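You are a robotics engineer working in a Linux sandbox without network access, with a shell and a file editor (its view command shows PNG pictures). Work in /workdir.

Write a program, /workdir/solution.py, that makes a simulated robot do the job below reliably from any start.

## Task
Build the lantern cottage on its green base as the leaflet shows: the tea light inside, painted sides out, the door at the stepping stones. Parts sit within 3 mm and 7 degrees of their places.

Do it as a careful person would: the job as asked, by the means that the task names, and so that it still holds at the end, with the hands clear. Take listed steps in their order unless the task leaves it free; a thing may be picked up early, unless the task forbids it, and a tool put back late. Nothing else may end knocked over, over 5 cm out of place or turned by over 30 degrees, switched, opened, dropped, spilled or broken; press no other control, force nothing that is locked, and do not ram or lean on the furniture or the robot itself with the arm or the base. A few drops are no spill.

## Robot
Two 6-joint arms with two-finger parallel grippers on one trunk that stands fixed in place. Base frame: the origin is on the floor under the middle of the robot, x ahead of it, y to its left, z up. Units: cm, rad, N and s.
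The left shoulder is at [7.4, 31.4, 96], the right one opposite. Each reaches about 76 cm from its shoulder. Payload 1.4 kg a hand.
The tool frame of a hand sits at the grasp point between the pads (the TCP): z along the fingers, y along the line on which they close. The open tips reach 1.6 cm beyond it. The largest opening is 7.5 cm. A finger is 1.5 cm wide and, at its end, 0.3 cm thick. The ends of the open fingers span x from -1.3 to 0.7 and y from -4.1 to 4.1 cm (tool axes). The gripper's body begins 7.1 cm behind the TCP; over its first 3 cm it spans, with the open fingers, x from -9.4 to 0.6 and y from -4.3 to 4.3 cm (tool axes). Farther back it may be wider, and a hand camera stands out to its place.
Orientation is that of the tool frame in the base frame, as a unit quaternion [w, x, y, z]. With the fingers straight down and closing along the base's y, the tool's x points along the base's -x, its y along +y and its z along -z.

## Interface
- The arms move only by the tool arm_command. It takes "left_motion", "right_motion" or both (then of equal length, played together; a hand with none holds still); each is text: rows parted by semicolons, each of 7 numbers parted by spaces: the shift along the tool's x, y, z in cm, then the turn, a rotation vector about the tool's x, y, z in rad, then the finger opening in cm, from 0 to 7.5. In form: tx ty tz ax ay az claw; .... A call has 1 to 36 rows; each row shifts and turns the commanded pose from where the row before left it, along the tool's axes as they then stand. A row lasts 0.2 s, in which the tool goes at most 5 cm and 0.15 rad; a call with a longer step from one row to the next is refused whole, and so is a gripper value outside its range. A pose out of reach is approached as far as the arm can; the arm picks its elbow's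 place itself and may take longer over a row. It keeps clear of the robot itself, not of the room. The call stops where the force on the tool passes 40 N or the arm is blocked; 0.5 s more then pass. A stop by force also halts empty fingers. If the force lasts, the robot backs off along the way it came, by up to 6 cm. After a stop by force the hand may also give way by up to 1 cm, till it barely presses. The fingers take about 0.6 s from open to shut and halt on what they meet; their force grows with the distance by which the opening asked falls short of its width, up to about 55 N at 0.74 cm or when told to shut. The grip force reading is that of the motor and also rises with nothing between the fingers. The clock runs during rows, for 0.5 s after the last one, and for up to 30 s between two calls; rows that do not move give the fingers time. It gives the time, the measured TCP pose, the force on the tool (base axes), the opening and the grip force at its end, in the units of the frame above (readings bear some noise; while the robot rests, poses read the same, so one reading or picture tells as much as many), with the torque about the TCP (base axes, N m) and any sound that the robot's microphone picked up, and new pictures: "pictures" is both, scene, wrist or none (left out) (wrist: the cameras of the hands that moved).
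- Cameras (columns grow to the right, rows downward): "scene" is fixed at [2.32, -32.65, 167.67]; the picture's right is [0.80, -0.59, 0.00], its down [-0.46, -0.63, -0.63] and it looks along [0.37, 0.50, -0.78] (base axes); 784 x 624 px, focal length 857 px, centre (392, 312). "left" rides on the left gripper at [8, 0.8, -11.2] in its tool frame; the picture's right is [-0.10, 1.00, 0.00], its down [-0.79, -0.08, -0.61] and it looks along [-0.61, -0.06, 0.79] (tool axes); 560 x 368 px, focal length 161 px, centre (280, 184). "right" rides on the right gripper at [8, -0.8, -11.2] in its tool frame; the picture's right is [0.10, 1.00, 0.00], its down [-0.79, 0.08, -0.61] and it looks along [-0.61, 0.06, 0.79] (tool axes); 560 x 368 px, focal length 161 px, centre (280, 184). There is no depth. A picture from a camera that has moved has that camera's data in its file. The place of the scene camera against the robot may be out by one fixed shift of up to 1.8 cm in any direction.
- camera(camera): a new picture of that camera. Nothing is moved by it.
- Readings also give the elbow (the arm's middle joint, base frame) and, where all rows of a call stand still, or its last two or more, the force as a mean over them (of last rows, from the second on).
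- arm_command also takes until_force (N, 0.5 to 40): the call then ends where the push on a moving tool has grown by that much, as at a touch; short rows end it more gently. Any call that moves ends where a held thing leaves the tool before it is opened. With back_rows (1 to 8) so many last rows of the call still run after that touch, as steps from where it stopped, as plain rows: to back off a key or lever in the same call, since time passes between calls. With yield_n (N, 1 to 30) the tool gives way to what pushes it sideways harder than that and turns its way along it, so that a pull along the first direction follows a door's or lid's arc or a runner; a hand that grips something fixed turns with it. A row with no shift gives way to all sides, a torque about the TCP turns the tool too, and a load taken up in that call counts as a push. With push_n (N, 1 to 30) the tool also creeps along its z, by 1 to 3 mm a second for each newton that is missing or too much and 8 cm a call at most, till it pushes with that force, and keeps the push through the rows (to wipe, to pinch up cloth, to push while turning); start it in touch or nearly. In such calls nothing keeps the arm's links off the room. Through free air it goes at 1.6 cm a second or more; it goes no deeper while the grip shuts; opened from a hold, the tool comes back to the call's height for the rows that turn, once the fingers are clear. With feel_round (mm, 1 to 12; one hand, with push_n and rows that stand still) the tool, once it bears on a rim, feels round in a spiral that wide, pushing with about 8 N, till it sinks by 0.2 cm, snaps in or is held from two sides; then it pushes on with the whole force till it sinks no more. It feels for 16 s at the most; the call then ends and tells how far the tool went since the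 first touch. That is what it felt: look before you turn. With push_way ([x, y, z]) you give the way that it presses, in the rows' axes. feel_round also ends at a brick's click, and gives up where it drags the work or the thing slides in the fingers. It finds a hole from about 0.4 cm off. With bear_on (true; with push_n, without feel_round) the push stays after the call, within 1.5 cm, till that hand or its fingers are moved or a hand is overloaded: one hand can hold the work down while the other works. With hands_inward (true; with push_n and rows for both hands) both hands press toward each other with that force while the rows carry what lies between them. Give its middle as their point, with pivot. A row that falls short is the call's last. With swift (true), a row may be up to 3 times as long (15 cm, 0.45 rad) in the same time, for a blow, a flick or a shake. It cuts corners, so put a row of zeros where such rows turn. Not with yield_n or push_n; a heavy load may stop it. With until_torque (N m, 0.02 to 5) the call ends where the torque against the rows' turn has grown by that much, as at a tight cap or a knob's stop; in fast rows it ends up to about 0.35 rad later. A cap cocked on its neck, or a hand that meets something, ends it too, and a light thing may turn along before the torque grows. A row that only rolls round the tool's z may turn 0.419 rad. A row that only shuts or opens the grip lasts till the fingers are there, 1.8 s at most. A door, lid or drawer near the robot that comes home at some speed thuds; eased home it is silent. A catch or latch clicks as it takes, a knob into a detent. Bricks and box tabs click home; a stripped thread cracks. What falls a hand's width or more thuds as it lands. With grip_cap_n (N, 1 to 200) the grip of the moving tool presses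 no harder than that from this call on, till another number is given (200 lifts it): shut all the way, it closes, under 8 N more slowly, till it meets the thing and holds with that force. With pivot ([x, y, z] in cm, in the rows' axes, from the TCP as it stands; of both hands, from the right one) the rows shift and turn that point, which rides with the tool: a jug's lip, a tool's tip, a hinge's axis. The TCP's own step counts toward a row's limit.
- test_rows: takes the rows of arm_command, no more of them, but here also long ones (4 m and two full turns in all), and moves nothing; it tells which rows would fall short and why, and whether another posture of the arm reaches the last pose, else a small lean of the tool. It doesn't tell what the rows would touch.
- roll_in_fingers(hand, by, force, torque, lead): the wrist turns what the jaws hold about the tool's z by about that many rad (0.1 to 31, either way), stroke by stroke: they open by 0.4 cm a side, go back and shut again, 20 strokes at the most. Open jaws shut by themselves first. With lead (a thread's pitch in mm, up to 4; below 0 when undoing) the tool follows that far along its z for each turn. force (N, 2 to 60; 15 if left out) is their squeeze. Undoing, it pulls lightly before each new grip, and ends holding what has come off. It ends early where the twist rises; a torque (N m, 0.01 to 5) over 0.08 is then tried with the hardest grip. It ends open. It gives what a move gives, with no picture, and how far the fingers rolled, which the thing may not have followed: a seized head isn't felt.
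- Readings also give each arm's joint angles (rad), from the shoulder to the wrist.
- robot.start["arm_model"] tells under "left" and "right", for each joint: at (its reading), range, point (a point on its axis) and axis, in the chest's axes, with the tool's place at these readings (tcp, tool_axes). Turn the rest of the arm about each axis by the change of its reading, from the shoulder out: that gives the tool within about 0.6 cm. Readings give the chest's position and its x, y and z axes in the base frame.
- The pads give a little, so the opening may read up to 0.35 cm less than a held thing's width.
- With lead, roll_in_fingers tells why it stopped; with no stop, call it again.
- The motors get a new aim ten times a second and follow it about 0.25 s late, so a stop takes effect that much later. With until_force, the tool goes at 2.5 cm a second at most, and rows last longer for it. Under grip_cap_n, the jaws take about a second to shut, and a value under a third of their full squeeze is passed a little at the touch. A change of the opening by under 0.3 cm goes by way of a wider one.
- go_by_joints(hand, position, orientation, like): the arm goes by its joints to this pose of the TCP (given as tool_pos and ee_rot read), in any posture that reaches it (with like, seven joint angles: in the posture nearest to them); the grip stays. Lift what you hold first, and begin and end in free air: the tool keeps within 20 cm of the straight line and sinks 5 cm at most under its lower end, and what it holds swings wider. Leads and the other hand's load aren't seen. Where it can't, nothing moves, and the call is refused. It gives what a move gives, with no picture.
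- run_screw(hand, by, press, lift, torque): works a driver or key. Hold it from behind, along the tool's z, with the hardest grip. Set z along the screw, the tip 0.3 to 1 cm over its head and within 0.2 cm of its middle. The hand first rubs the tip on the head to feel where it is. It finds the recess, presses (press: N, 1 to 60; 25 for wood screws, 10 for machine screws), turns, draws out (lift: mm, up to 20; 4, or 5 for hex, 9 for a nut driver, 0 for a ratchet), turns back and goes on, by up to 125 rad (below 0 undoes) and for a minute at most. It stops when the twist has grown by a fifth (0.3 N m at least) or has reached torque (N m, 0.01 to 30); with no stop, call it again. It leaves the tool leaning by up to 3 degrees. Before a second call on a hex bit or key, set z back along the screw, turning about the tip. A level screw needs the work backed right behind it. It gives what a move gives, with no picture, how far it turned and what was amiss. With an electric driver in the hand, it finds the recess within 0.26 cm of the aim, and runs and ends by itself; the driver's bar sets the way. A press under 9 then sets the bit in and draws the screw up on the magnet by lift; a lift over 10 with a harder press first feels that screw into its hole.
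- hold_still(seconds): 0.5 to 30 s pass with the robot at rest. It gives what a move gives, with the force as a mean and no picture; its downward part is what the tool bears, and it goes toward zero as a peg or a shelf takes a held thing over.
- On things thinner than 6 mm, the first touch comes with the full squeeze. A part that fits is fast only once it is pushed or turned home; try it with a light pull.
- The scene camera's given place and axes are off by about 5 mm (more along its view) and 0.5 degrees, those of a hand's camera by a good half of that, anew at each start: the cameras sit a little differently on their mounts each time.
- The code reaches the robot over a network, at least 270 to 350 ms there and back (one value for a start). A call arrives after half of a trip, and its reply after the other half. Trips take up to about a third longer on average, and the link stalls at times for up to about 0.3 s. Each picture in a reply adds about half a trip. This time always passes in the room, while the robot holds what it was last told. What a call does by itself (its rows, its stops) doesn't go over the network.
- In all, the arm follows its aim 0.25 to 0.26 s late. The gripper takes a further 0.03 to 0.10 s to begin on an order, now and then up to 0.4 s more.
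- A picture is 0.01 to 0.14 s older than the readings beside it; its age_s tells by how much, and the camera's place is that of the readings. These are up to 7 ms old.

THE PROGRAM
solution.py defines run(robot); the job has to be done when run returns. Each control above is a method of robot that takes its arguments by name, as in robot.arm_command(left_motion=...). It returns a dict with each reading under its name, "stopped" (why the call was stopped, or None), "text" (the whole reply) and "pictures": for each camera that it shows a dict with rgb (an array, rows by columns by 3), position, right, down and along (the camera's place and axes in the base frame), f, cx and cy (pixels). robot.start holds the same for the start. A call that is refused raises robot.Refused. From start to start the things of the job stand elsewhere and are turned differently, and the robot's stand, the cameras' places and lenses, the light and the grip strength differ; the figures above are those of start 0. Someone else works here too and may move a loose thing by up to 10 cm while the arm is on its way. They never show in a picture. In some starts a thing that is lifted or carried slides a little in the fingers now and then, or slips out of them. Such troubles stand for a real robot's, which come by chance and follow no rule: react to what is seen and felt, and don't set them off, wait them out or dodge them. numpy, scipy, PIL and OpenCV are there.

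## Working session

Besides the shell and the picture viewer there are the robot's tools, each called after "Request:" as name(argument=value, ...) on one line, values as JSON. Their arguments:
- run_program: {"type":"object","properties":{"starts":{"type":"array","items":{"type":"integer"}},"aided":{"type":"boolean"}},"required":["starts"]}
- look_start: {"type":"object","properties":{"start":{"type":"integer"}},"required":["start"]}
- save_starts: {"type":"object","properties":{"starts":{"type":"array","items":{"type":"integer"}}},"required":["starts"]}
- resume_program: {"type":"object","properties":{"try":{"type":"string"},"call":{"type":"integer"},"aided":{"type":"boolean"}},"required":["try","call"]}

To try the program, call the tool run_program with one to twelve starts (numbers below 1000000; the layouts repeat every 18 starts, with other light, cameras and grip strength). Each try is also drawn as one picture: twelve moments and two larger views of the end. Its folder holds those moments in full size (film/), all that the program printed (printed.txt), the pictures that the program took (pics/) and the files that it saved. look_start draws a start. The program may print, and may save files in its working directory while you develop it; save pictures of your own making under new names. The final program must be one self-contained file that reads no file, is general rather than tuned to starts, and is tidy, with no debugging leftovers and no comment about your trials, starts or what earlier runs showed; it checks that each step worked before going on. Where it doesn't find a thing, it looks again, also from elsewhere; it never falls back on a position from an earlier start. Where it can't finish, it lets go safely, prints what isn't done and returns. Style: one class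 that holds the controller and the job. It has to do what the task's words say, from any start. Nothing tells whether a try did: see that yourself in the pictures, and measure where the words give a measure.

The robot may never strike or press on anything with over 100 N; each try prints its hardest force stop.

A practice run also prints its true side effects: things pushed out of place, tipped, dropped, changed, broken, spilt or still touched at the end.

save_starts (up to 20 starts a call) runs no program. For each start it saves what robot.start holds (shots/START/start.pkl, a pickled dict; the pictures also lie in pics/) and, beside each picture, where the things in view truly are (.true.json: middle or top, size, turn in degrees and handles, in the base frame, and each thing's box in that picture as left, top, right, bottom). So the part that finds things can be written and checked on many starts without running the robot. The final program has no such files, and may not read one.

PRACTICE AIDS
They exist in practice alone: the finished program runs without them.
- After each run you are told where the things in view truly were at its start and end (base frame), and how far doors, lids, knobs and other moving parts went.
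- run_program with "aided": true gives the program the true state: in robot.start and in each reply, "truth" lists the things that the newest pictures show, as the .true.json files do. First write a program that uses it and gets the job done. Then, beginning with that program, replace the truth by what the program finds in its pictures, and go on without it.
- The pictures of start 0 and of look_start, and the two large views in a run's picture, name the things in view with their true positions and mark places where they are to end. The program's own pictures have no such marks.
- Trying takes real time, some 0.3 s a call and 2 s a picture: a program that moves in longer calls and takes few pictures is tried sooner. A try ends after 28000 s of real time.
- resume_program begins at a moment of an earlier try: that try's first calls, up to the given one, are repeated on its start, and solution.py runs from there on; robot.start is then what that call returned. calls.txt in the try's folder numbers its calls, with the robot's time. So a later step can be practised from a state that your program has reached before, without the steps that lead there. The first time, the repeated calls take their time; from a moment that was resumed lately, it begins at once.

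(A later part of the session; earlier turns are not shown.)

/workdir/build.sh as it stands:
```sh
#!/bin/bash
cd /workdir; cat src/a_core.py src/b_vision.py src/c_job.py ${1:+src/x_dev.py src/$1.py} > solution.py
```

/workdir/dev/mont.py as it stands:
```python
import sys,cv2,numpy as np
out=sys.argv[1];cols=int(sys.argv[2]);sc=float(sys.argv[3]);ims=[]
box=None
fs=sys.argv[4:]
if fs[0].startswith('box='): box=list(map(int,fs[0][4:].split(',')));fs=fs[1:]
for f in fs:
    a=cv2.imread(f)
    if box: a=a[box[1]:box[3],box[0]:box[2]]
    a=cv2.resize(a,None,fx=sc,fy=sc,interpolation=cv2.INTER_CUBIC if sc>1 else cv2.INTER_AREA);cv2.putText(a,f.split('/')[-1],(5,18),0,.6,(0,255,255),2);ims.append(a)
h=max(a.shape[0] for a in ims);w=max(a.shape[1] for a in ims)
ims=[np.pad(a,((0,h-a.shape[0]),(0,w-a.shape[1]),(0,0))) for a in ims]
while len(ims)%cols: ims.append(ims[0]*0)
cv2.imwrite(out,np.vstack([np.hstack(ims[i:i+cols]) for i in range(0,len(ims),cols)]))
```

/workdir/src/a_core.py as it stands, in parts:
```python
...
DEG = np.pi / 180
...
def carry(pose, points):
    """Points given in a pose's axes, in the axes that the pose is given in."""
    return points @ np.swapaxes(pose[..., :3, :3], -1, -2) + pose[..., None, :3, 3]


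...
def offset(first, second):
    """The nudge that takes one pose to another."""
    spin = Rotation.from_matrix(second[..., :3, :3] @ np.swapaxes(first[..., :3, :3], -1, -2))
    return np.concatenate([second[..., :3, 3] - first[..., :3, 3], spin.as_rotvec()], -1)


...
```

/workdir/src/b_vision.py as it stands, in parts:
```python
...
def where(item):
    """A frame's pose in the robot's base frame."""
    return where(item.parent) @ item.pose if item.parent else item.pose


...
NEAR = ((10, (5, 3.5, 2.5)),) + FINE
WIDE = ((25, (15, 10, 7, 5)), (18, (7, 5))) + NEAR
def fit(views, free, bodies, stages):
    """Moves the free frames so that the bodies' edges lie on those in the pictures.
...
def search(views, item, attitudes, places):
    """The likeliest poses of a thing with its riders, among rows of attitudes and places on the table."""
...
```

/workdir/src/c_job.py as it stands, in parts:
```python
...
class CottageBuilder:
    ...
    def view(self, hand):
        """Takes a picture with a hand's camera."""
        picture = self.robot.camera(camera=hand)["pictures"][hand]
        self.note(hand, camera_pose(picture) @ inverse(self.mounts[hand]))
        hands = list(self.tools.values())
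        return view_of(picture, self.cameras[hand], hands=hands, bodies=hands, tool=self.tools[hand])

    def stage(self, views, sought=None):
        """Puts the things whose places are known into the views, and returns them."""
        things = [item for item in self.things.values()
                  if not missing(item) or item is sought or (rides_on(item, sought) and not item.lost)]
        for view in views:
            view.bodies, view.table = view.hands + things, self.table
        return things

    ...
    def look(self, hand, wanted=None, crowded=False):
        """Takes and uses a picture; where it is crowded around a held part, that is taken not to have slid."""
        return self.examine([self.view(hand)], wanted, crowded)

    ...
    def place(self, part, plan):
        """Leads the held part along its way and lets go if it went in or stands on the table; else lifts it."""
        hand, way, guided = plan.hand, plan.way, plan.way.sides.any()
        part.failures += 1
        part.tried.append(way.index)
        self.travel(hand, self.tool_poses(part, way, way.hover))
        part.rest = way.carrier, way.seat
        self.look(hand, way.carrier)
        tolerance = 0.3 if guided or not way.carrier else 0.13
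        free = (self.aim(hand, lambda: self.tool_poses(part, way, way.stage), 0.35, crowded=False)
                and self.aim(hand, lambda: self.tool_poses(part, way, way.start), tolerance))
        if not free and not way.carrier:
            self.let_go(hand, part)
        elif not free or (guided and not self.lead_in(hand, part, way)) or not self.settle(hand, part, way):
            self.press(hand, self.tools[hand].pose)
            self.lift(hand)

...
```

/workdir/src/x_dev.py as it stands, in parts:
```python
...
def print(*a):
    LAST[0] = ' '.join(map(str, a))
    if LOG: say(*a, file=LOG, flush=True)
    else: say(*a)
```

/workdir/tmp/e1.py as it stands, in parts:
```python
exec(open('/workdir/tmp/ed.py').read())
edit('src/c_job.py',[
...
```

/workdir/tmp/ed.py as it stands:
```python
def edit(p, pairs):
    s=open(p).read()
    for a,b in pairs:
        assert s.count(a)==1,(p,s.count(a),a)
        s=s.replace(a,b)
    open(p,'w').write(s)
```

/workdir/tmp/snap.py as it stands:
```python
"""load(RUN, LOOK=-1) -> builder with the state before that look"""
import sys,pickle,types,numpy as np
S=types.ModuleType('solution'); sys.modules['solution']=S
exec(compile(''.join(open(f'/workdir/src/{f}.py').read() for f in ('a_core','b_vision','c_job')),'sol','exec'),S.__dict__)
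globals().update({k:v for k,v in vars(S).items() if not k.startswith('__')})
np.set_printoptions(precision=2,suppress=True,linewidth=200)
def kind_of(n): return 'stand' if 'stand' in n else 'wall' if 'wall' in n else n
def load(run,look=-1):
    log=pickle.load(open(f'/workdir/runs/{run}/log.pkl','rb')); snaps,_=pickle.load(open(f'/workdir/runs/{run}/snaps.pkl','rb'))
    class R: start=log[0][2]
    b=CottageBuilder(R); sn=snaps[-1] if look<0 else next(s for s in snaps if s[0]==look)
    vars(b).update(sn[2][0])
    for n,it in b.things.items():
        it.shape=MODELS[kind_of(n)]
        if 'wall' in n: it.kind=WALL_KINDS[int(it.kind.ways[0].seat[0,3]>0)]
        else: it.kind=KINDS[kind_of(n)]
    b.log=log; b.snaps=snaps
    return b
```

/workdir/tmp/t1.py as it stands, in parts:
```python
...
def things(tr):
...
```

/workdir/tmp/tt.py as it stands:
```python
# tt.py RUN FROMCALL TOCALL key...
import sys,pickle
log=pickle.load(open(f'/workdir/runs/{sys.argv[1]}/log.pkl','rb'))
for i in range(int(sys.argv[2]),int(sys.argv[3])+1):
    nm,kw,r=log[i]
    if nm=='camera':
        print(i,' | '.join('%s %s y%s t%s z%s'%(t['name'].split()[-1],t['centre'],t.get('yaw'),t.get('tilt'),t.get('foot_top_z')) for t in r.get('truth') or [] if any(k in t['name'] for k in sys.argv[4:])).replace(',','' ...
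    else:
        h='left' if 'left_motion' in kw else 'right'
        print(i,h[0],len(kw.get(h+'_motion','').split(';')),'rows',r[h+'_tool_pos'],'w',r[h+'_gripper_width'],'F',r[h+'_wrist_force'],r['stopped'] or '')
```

```bash
cd /workdir && python tmp/v.py 017_start26 28 38 rtv | cut -c1-200; echo; python tmp/v.py 017_start37 100 140 rl | cut -c1-160; echo;  python tmp/v.py 017_start40 95 106 rtv | cut -c1-200
```

```text
 28 c65 leaflet 21 .41, WG 84 .70
   width 1.17
PLACE WG left way 0 c65
 29 c67 r[-1.7 -1.2 3.1 10.1 -2.9 0.9] leaflet 149 .59, WG 110 .80
 30 c69 r[-.91 -.94 1.8 10.1 -3.3 1.6] leaflet 145 .60, WG 110 .83
 31 c71 r[-.80 -.59 1.3 10.0 -3.5 1.7] leaflet 140 .64, WG 110 .82
 32 c73 r[-.03 .01 .47 11.0 -3.6 2.8] leaflet 125 .57, WG 101 .75
   caught True looks 1
 33 c76 r[.02 .07 -.00 0.5 -0.5 0.3] leaflet 131 .62, WG 81 .68
   sunk True
  T (50.4 4.6 80.6 9 1 75.2 86.0)
   PLACED WG False  [-0.14 -0.04 0.40 -0.05 -3.42 0.18]
 34 c79 leaflet 127 .58, WG 89 .62
RESULT WG NOT SEATED
  T (50.4 4.7 80.5 9 0 75.2 85.8)
PICK WG left c79
   PLACED WG True  [0.00 0.00 0.00 0.00 0.00 0.00]
Setback: the WG is not where it was.
PICK W2 left c81
   fresh [-0.07 0.00 0.07 0.00 -0.01 0.00]

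 100 c235 r[-.46 -.70 2.2 8.6 9.1 2.4] l[-.10 .10 .01 0.1 0.0 0.1]
 101 c237 r[-.36 -.09 1.3 8.9 8.7 -0.9] l[.00 .04 .18 -0.1 -0.3 0.0]
 102 c239 r[-.36 -.40 1.4 8.9 8.8 -0.6] l[-.09 .01 .06 -0.2 -0.1 -0.1]
 103 c241 r[.29 -.05 1.0 8.7 9.5 -0.3] l[-.03 -.07 -.31 -0.2 0.3 -0.3]
 104 c243 r[.27 -.04 1.0 8.8 10.3 -0.4] l[-.12 -.09 -.59 -0.0 0.7 -0.4]
 105 c245 r[.27 -.02 1.0 8.8 11.1 -0.4] l[-.18 -.05 -.84 0.2 1.2 -0.4]
 106 c247 r[.19 -.02 1.0 8.9 11.1 -0.5] l[-.24 -.06 -1.1 0.3 1.3 -0.4]
   caught False looks 4
 107 c251 r[.45 -.21 4.7 9.1 11.2 -1.1] l[-.02 -.09 -.12 -0.1 0.3 -0.3]
RESULT chimney held
PLACE chimney left way 15 c251
   PLACED roof False  [-0.08 -0.19 0.25 -4.26 0.33 -0.40]
 108 c253 r[-1.0 -.52 4.1 -8.4 13.5 3.2] l[-.05 -.08 -.27 0.3 0.0 -0.1]
 109 c255 r[-.55 -.88 2.2 -8.8 8.5 0.3] l[-.11 .09 -.01 -0.0 -0.1 0.0]
 110 c257 r[-.46 -.28 1.6 -9.6 8.5 1.3] l[-.10 -.12 -.11 -0.3 0.2 -0.5]
 111 c259 r[.30 -.35 1.0 -8.5 8.0 -1.4] l[.24 .58 -.40 0.6 -0.2 0.9]
 112 c261 r[.32 -.29 1.0 -8.0 8.2 -1.9] l[.25 .99 -.36 1.1 -0.2 1.4]
 113 c263 r[.54 .45 1.2 -7.8 8.5 -1.1] l[-.01 .66 -.39 1.1 0.0 1.1]
   caught False looks 3
 114 c266 r[.68 .41 4.6 -8.2 6.7 -1.6] l[-.05 -.14 .28 -0.3 -0.6 0.1]
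RESULT chimney held
PLACE chimney left way None c266
 115 c268 r[.17 -.45 3.6 -0.9 -0.1 -0.1] l[.21 -.28 .14 -0.6 -0.2 0.0]
 116 c270 r[-.21 .54 1.6 0.9 0.1 -0.1] l[-.28 .42 -.24 0.9 0.1 -0.1]
 117 c272 r[.07 -.21 1.2 -0.7 -0.1 0.0] l[.15 -.10 .27 -0.7 -0.2 0.1]
 118 c274 r[-.09 -.03 .53 -0.2 -0.1 -0.2] l[-.11 -.09 .05 -0.2 -0.2 -0.0]
 119 c276 r[-.12 .14 -.01 0.4 0.1 0.1] l[-.14 .11 -.30 0.3 0.0 -0.1]
 120 c279 l[.06 -.11 .35 -0.8 -0.4 -0.1]
RESULT chimney table
PICK roof left c279
   PLACED roof True  [0.00 0.00 0.00 0.00 0.00 0.00]
 121 c281 l[.03 .12 -.13 0.2 -0.1 0.2]
Setback: the roof is not where it was.
PICK chimney left c281
 122 c283 l[-.08 .04 -.02 0.2 0.2 -0.0]
 123 c285 l[-.08 .10 -.20 0.2 0.2 0.2]
 124 c287 l[-.01 -.01 -.20 0.2 0.1 0.0]
   fresh [-0.08 0.00 0.05 0.00 0.01 0.00]
 125 c290 l[-.21 -.16 .20 -0.0 -0.2 -0.1]
   width 2.2
PLACE chimney left way 2 c290
 126 c292 r[-.84 -.80 4.0 9.2 9.0 -1.5] l[-.00 -.02 -.07 0.0 -0.1 -0.0]
 127 c294 r[-.53 -.59 2.0 9.1 9.0 -0.2] l[-.03 -.02 .21 -0.1 0.1 0.1]
 128 c296 r[-.41 -.55 1.3 8.2 9.0 -0.5] l[.12 -.03 .22 -0.2 -0.6 -0.1]
 129 c298 r[.10 .45 1.2 9.7 8.7 -0.6] l[-.07 .23 -.51 0.4 0.5 -0.1]
   caught False looks 1
 130 c301 r[-.05 .71 5.3 10.0 8.7 0.4] l[-.09 .11 .03 -0.1 -0.2 -0.0]
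RESULT chimney held
PLACE chimney left way 0 c301
 131 c303 r[-.66 -.56 4.0 9.0 -8.9 0.2] l[-.09 -.05 -.02 -0.1 0.1 -0.1]
 132 c305 r[-.74 -.71 2.4 9.4 -8.7 0.7] l[.01 .10 -.08 -0.1 0.2 0.2]
 133 c307 r[-.39 -.34 1.6 9.0 -8.8 0.7] l[-.04 .02 -.18 0.0 0.1 0.0]
 134 c309 r[.08 .04 .48 8.7 -8.6 1.3] l[.16 -.23 .15 -0.5 -0.3 -0.6]
   caught True looks 1
 135 c312 r[.04 -.02 .03 0.3 0.0 0.3] l[-.13 -.17 -.39 -0.2 0.2 -0.3]
   sunk True
 136 c315 l[.10 -.06 .38 -0.0 -0.5 -0.2]
RESULT chimney seated
The cottage is built.

 95 c222 WG's stand 97 .57
 96 c224 WG's stand 61 .62
 97 c226 WG's stand 66 .57
   fresh [0.01 0.00 -0.07 0.00 -0.06 0.00]
 98 c229 WG 21 .39, chimney 47 .85
   width 2.18
PLACE chimney left way 14 c229
   PLACED roof False  [0.06 -0.09 0.36 -1.42 1.19 0.76]
 99 c231 r[-1.3 -.47 3.6 9.0 10.1 -1.8] roof 310 .63, chimney 48 .81
 100 c233 r[-.83 -.66 2.2 8.8 9.4 0.4] roof 343 .61, chimney 48 .86
 101 c235 r[-.11 -.40 1.7 8.7 9.1 -0.2] roof 326 .65, chimney 47 .89
 102 c237 r[-.46 -.48 1.1 9.1 9.1 -1.3] roof 341 .54, chimney 47 .82
 103 c239 r[.31 -.04 .94 8.9 9.2 0.1] chimney 48 .84
   caught True looks 1
 104 c242 r[.61 .32 1.0 -0.4 0.4 0.9] chimney 46 .90
   sunk False
  T (59 10.6 90.2 95 1 88.7 91.6)
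 105 c245 r[.66 .33 5.6 0.0 0.4 1.1] chimney 49 .83
RESULT chimney held
  T (59.1 10.6 94.6 95 1 93.2 96.0)
PLACE chimney left way None c245
   find base (13,) {} none
 106 c247 r[.05 -.06 3.9 -1.0 0.3 1.0] leaflet 120 .13, WG's stand 71 .59, chimney 49 .89 LOST base
   find leaflet (13,) {} none
   find WG's stand (13,) {} none
```

```bash
cd /workdir && python tmp/v.py 017_start40 106 125 srv | cut -c1-170; python dev/mont.py tmp/m1.jpg 2 0.7 runs/017_start40/look099.jpg runs/017_start40/look103.jpg runs/017_start37/look108.jpg runs/017_start37/look111.jpg
```

```text
 106 c247 s[.02 .11 -.11 -0.1 -0.7 0.5] r[.05 -.06 3.9 -1.0 0.3 1.0] leaflet 120 .13, WG's stand 71 .59, chimney 49 .89 LOST base
   find leaflet (13,) {} none
   find WG's stand (13,) {} none
 107 c249 s[.00 .00 .00 -0.0 -0.0 -0.0] r[-.22 -.30 1.7 -0.4 -0.0 0.0] chimney 49 .84 LOST base leaflet WG's stand
 108 c251 s[.00 .00 .00 0.0 0.0 0.0] r[-.02 .01 1.5 -0.0 -0.0 -0.0] chimney 49 .84 LOST base leaflet WG's stand
 109 c253 s[.00 .00 .00 0.0 0.0 0.0] r[-.05 .16 .54 0.2 -0.1 0.2] chimney 49 .79 LOST base leaflet WG's stand
 110 c255 s[-.00 -.00 .00 0.0 0.0 0.0] r[-.21 -.02 -.09 -0.1 0.1 0.1] chimney 38 .84 LOST base leaflet WG's stand
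 111 c258 s[-.00 -.00 -.02 0.0 0.1 -0.0] LOST base leaflet WG's stand
RESULT chimney table
 112 c260 s[-.10 .02 .17 -0.3 -0.2 -0.3] 
PICK roof left c260
   PLACED roof True  [0.00 0.00 0.00 0.00 0.00 0.00]
 113 c262 s[.08 .07 .06 -0.0 -0.0 0.0] 
Setback: the roof is not where it was.
PICK chimney left c262
   find chimney (13,) {} merit 25 at [39.89 11.57 73.92] moved [-2.47 6.41 -0.08 -0.49 0.43 24.48]
 114 c264 s[.07 -.09 -.10 -0.1 0.7 -0.2] base 323 .56, WG's stand 42 .61, W1 110 .57
Setback: the chimney is not where it was.
PICK chimney left c264
 115 c266 s[.17 .14 .64 0.2 -0.6 0.1] 
 116 c268 s[-.13 -.08 .05 -0.1 0.2 -0.2] 
 117 c270 s[-.05 -.01 .03 -0.0 0.1 -0.1] 
 118 c272 s[-.00 .02 .02 -0.0 0.1 0.0] 
   fresh [0.07 0.00 -0.12 0.00 0.18 0.00]
 119 c275 s[-.03 -.02 .00 0.1 -0.1 0.1] chimney 44 .89
   width 2.25
PLACE chimney left way 9 c275
 120 c277 s[-.08 -.17 -.07 -0.1 -0.4 -0.1] r[-.97 -1.2 3.9 -9.9 -8.8 -0.5] chimney 44 .78
 121 c279 s[.00 -.01 .07 0.1 -0.0 -0.0] r[-.42 -.64 2.0 -8.3 -9.0 -1.4] chimney 44 .77
 122 c281 s[.03 .04 .01 -0.0 -0.0 0.1] r[-.39 -.24 1.7 -9.2 -8.8 -0.2] chimney 43 .80
 123 c283 s[-.02 -.05 -.09 -0.2 0.0 -0.1] r[.06 .36 .70 -9.3 -8.8 -0.9] chimney 44 .82
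   caught True looks 1
 124 c286 s[.03 .10 -.05 -0.1 -0.1 0.1] r[.04 .24 -.01 -0.4 0.5 0.3] chimney 37 .91
   sunk True
 125 c289 s[.03 .07 -.16 -0.2 -0.1 0.2] 
RESULT chimney seated
The cottage is built.
```

View /workdir/tmp/m1.jpg

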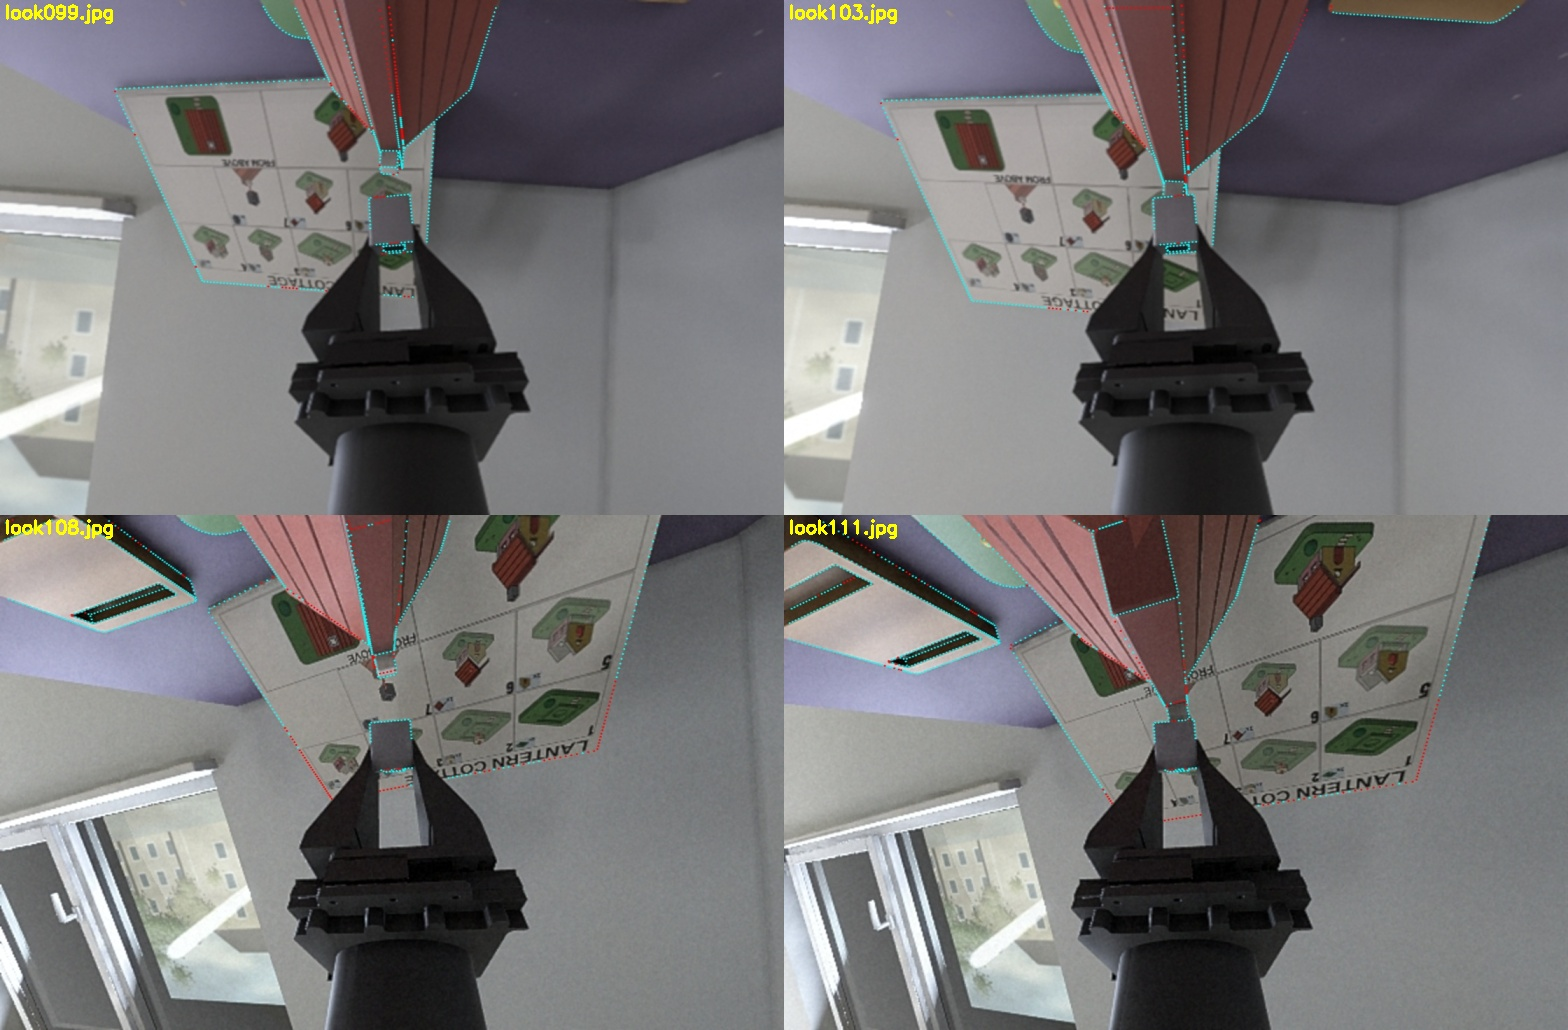

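```bash
cd /workdir && cat > tmp/rc.py <<'E'
# replay the chimney's approaches: error of the chimney relative to the roof (roof axes), for variants
import sys,re,glob,copy
exec(open('/workdir/tmp/snap.py').read())
class Fake:
    def camera(s,camera): return s.next
def T(tr,n): return next((t for t in tr if n in t['name'] and 'foot_top_z' in t),None)
def mid(item): P=carry(where(item),item.shape.points); return (P.min(0)+P.max(0))/2
def approach(run,first,last,variant):
    b=load(run,first); b.robot=Fake(); out=[]
    for n,c,(st,v,wanted,crowded) in b.snaps:
        if not first<=n<=last: continue
        hand=v.tool.name; b.reply=next(r for nm,kw,r in b.log[c::-1] if nm=='arm_command'); b.robot.next=b.log[c][2]
        w=wanted and b.things[wanted.name]
        if variant and w: w=b.things['base']
        b.look(hand,w,crowded)
        tr=b.log[c][2]['truth']; C,R=T(tr,'chimney'),T(tr,'roof'); roof=b.things['roof']
        if C and R:
            e=(mid(b.things['chimney'])-C['centre'])-(mid(roof)-R['centre'])
            out.append(np.r_[e@where(roof)[:3,:3],roof.placed])
    return np.array(out)
res={0:[],1:[]}
for d in sys.argv[1:]:
  for f in sorted(glob.glob(f'/workdir/runs/{d}*/dev.txt')):
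    run=f.split('/')[-2]; txt=open(f).read()
    m=re.search(r'PLACE chimney \w+ way (\d+).*?caught',txt,re.S)
    if not m: continue
    looks=[int(x) for x in re.findall(r'  look (\d+)',m[0])]; line=run[2:]
    for v in (0,1):
        o=approach(run,looks[0],looks[-1],v); res[v].append(o[-2:,:3].mean(0)); line+='  %s %s'%(o[-2:,:3].mean(0),'' if o[:,3].all() else 'UNSEATED')
    print(line,flush=True)
for v in res: print(v,'rms',np.sqrt((np.array(res[v])**2).mean(0)),'mean',np.mean(res[v],0))
E
OMP_NUM_THREADS=1 python tmp/rc.py 015 > tmp/rc15.txt 2>&1 & OMP_NUM_THREADS=1 python tmp/rc.py 017 > tmp/rc17.txt 2>&1; wait; cat tmp/rc15.txt tmp/rc17.txt
```

```text
5_start11  [-0.05  0.19 -0.07]   [-0.05  0.19 -0.07] 
5_start13  [ 0.01  0.05 -0.04]   [ 0.01  0.05 -0.04] 
5_start17  [-0.08 -0.1   0.01]   [-0.08 -0.1   0.01] 
5_start26  [ 0.02 -0.08  0.1 ]   [ 0.02 -0.08  0.1 ] 
5_start28  [ 0.06 -0.17  0.03]   [ 0.06 -0.17  0.03] 
5_start29  [ 0.04  0.15 -0.09]   [ 0.04  0.15 -0.09] 
5_start30  [-0.01 -0.04  0.04]   [-0.01 -0.04  0.04] 
5_start31  [ 0.06  0.15 -0.02]   [ 0.07  0.15 -0.02] 
5_start32  [-0.09 -0.01  0.11]   [-0.03 -0.01  0.11] 
5_start33  [ 0.03 -0.01 -0.02]   [ 0.03 -0.01 -0.02] 
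5_start34  [ 0.11 -0.01  0.02]   [ 0.11 -0.01  0.02] 
5_start35  [-0.01 -0.16  0.04]   [-0.01 -0.16  0.04] 
0 rms [0.06 0.11 0.06] mean [ 0.01 -0.    0.01]
1 rms [0.05 0.11 0.06] mean [ 0.01 -0.    0.01]
7_start26  [0.03 0.05 0.06]   [0.03 0.05 0.06] 
7_start32  [-0.09  0.03  0.05]   [-0.09  0.03  0.05] 
7_start37  [-0.04  0.02  0.07]   [-0.03 -0.09  0.08] 
7_start38  [-0.04 -0.02  0.07]   [-0.04 -0.02  0.07] 
7_start39  [-0.19  0.01  0.03]   [-0.19  0.01  0.04] 
7_start40  [0.07 0.37 0.07] UNSEATED  [0.02 0.28 0.01] 
7_start41  [ 0.13 -0.18 -0.01]   [ 0.13 -0.18 -0.01] 
7_start42  [-0.01 -0.03  0.05]   [-0.01 -0.03  0.05] 
7_start44  [-0.03 -0.16  0.1 ]   [-0.02 -0.17  0.1 ] 
7_start45  [-0.11  0.17  0.  ]   [-0.11  0.17  0.  ] 
7_start46  [0.06 0.04 0.1 ]   [0.06 0.04 0.1 ] 
0 rms [0.09 0.15 0.06] mean [-0.02  0.03  0.05]
1 rms [0.09 0.13 0.06] mean [-0.02  0.01  0.05]
```

```bash
cd /workdir && python dev/mont.py tmp/m1.jpg 2 0.6 runs/017_start40/look106.jpg runs/017_start40/look107.jpg; grep "look 106 \|look 105 " runs/017_start40/dev.txt | cut -c1-330;  grep -A1 "RESULT chimney held" runs/017_start40/dev.txt; grep "plan chimney" runs/017_start40/dev.txt; python tmp/tt.py 017_start40 245 260 chimney base | cut -c1-200
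```

```text
  look 105 c245 t529 surp [-0.03 -0.04 0.14 0.12 -0.02 -0.06] grip [0.36 -0.00 -0.09 0.02 0.31 0.03] err [-0.19 -0.29 -0.02 0.04] rel [0.66 0.33 5.57 0.03 0.41 1.08] lag [-0.02 0.01 -0.26 -0.00 0.12 -0.03] chimney 49 0.83  1.0s
  look 106 c247 t539 surp [0.02 0.11 -0.11 -0.13 -0.69 0.50] grip [0.36 -0.02 -0.10 0.01 0.31 -0.02] err [-0.26 -0.41 0.41 -0.07] rel [0.05 -0.06 3.86 -1.01 0.26 0.97] lag [-0.00 0.05 0.04 -0.04 0.35 -0.44] leaflet 120 0.13, window gable's stand 71 0.59, chimney 49 0.89 LOST base 3.9s
RESULT chimney held
   TRUTH ([59.1, 10.6, 94.6], 95.0, 1, [93.2, 96.0])
 plan chimney right 6.7 way None give [0. 0. 0.] grasp [0.  0.  2.4] [-0.64  0.   -0.77] 1.6s
 plan chimney right 5.8 way None give [0. 0. 0.] grasp [-0.01  0.01  2.49] [-0.64 -0.   -0.77] 0.6s
 plan chimney left 1.0 way 14 give [0. 0. 0.] grasp [0.  0.  2.4] [-0.64  0.   -0.77] 0.2s
 plan chimney left 0.0 way 14 give [0. 0. 0.] grasp [-0.34 -0.01  2.55] [-0.65 -0.   -0.76] 0.0s
 plan chimney left 5.8 way None give [0. 0. 0.] grasp [-0.34 -0.    2.56] [-0.65 -0.   -0.76] 0.9s
 plan chimney left 2.5 way 12 give [0. 0. 0.] grasp [0.  0.  2.4] [-0.77  0.   -0.64] 0.2s
 plan chimney left 1.8 way 9 give [0. 0. 0.] grasp [0.  0.  2.4] [-0.   -0.64 -0.77] 0.2s
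 plan chimney left 0.0 way 9 give [0. 0. 0.] grasp [ 0.01 -0.21  2.28] [ 0.   -0.65 -0.76] 0.0s
245 base [53.7 8.5 76.1] y-86.0 t0 z[74.0 78.3] | chimney [59.1 10.6 94.6] y95.0 t1 z[93.2 96.0]
246 l 22 rows [41.46, 4.92, 81.26] w 2.18 F [1.9, -1.3, -0.1] 
247 base [53.7 8.5 76.1] y-86.0 t0 z[74.0 78.3] | chimney [41.9 5.4 79.4] y11.0 t1 z[77.9 80.8]
248 l 4 rows [41.78, 4.7, 79.01] w 2.18 F [0.2, 0.0, 0.5] 
249 base [53.7 8.5 76.1] y-86.0 t0 z[74.0 78.3] | chimney [42.3 5.1 77.2] y10.0 t0 z[75.8 78.6]
250 l 1 rows [41.49, 4.83, 78.86] w 2.18 F [1.8, -0.6, -0.9] 
251 base [53.7 8.5 76.1] y-86.0 t0 z[74.0 78.3] | chimney [42.0 5.3 77.0] y10.0 t1 z[75.5 78.4]
252 l 4 rows [41.34, 4.75, 77.89] w 2.18 F [0.2, 1.1, 0.7] 
253 base [53.7 8.5 76.1] y-86.0 t0 z[74.0 78.3] | chimney [41.9 5.3 76.0] y10.0 t1 z[74.6 77.5]
254 l 5 rows [41.52, 4.64, 77.23] w 2.18 F [-0.4, 0.2, 0.7] 
255 base [53.7 8.5 76.1] y-86.0 t0 z[74.0 78.3] | chimney [42.1 5.2 75.4] y10.0 t0 z[74.0 76.8]
256 l 1 rows [41.53, 4.71, 77.14] w 5.38 F [0.0, -0.2, 0.6] 
257 l 8 rows [40.9, 7.94, 80.97] w 5.38 F [1.7, -0.5, -0.4] 
258 base [53.7 8.5 76.1] y-86.0 t0 z[74.0 78.3] | chimney [42.1 5.2 75.4] y10.0 t0 z[74.0 76.8]
259 l 19 rows [47.87, 15.86, 100.48] w 5.38 F [-1.7, 0.6, -0.8] 
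260 base [53.7 8.5 76.1] y-86.0 t0 z[74.0 78.3] | chimney [42.1 5.2 75.4] y10.0 t0 z[74.0 76.8]
```

View /workdir/tmp/m1.jpg

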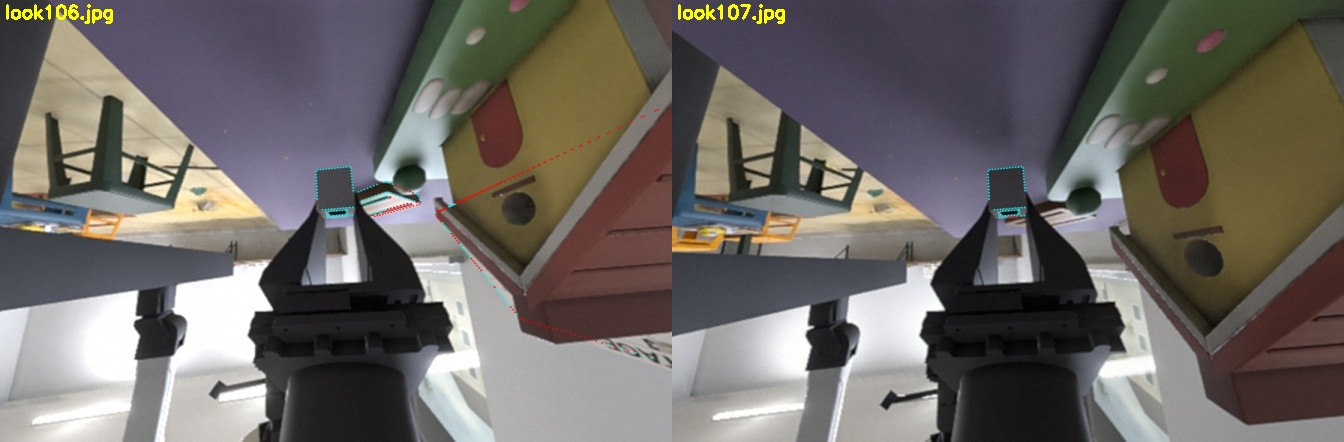

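```bash
cd /workdir && cat > tmp/q2.py <<'E'
exec(open('/workdir/tmp/snap.py').read())
UN=np.array([1,1,1,1/DEG,1/DEG,1/DEG])
class Fake:
    def camera(s,camera): return s.next
run,n=sys.argv[1],int(sys.argv[2])
for stages in (NEAR,WIDE):
    b=load(run,n); b.robot=Fake(); _,c,(st,v,wanted,crowded)=next(s for s in b.snaps if s[0]==n)
    hand=v.tool.name; b.reply=next(r for nm,kw,r in b.log[c::-1] if nm=='arm_command'); b.robot.next=b.log[c][2]
    v=b.view(hand); held=b.load(hand); print('sd',np.sqrt(np.diag(v.tool.cov))*UN)
    marks=[i for i in b.stage([v]) if i is not held]
    seen=fit([v],[v.tool],marks,stages); print(offset(v.tool.prior,v.tool.pose)*UN,{k:(round(x.length),round(x.share,2)) for k,x in seen.items() if x.length>5})
E
python tmp/q2.py 017_start40 106
```

```text
sd [0.19 0.19 0.19 0.61 0.61 0.61]
[ 0.04  0.57  0.01  0.18 -1.09 -0.9 ] {'base': (270, np.float64(0.44)), "window gable's stand": (66, np.float64(0.53)), 'door gable': (189, np.float64(0.2)), 'second wall': (7, np.float64(0.03)), 'roof': (444, np.float64(0.41))}
sd [0.19 0.19 0.19 0.61 0.61 0.61]
[ 0.07  0.54  0.18  0.35 -0.18 -0.26] {'base': (270, np.float64(0.4)), "window gable's stand": (68, np.float64(0.57)), 'door gable': (188, np.float64(0.36)), 'second wall': (6, np.float64(0.15)), 'roof': (448, np.float64(0.59))}
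```

```bash
cd /workdir && cat > tmp/e2.py <<'E'
exec(open('/workdir/tmp/ed.py').read())
edit('src/c_job.py',[
('''        self.look(hand, way.carrier)
''','''        self.look(hand, self.things["base"] if way.carrier else None)
'''),
])
E
python tmp/e2.py && ./build.sh e5
```

```text
(no output)
```

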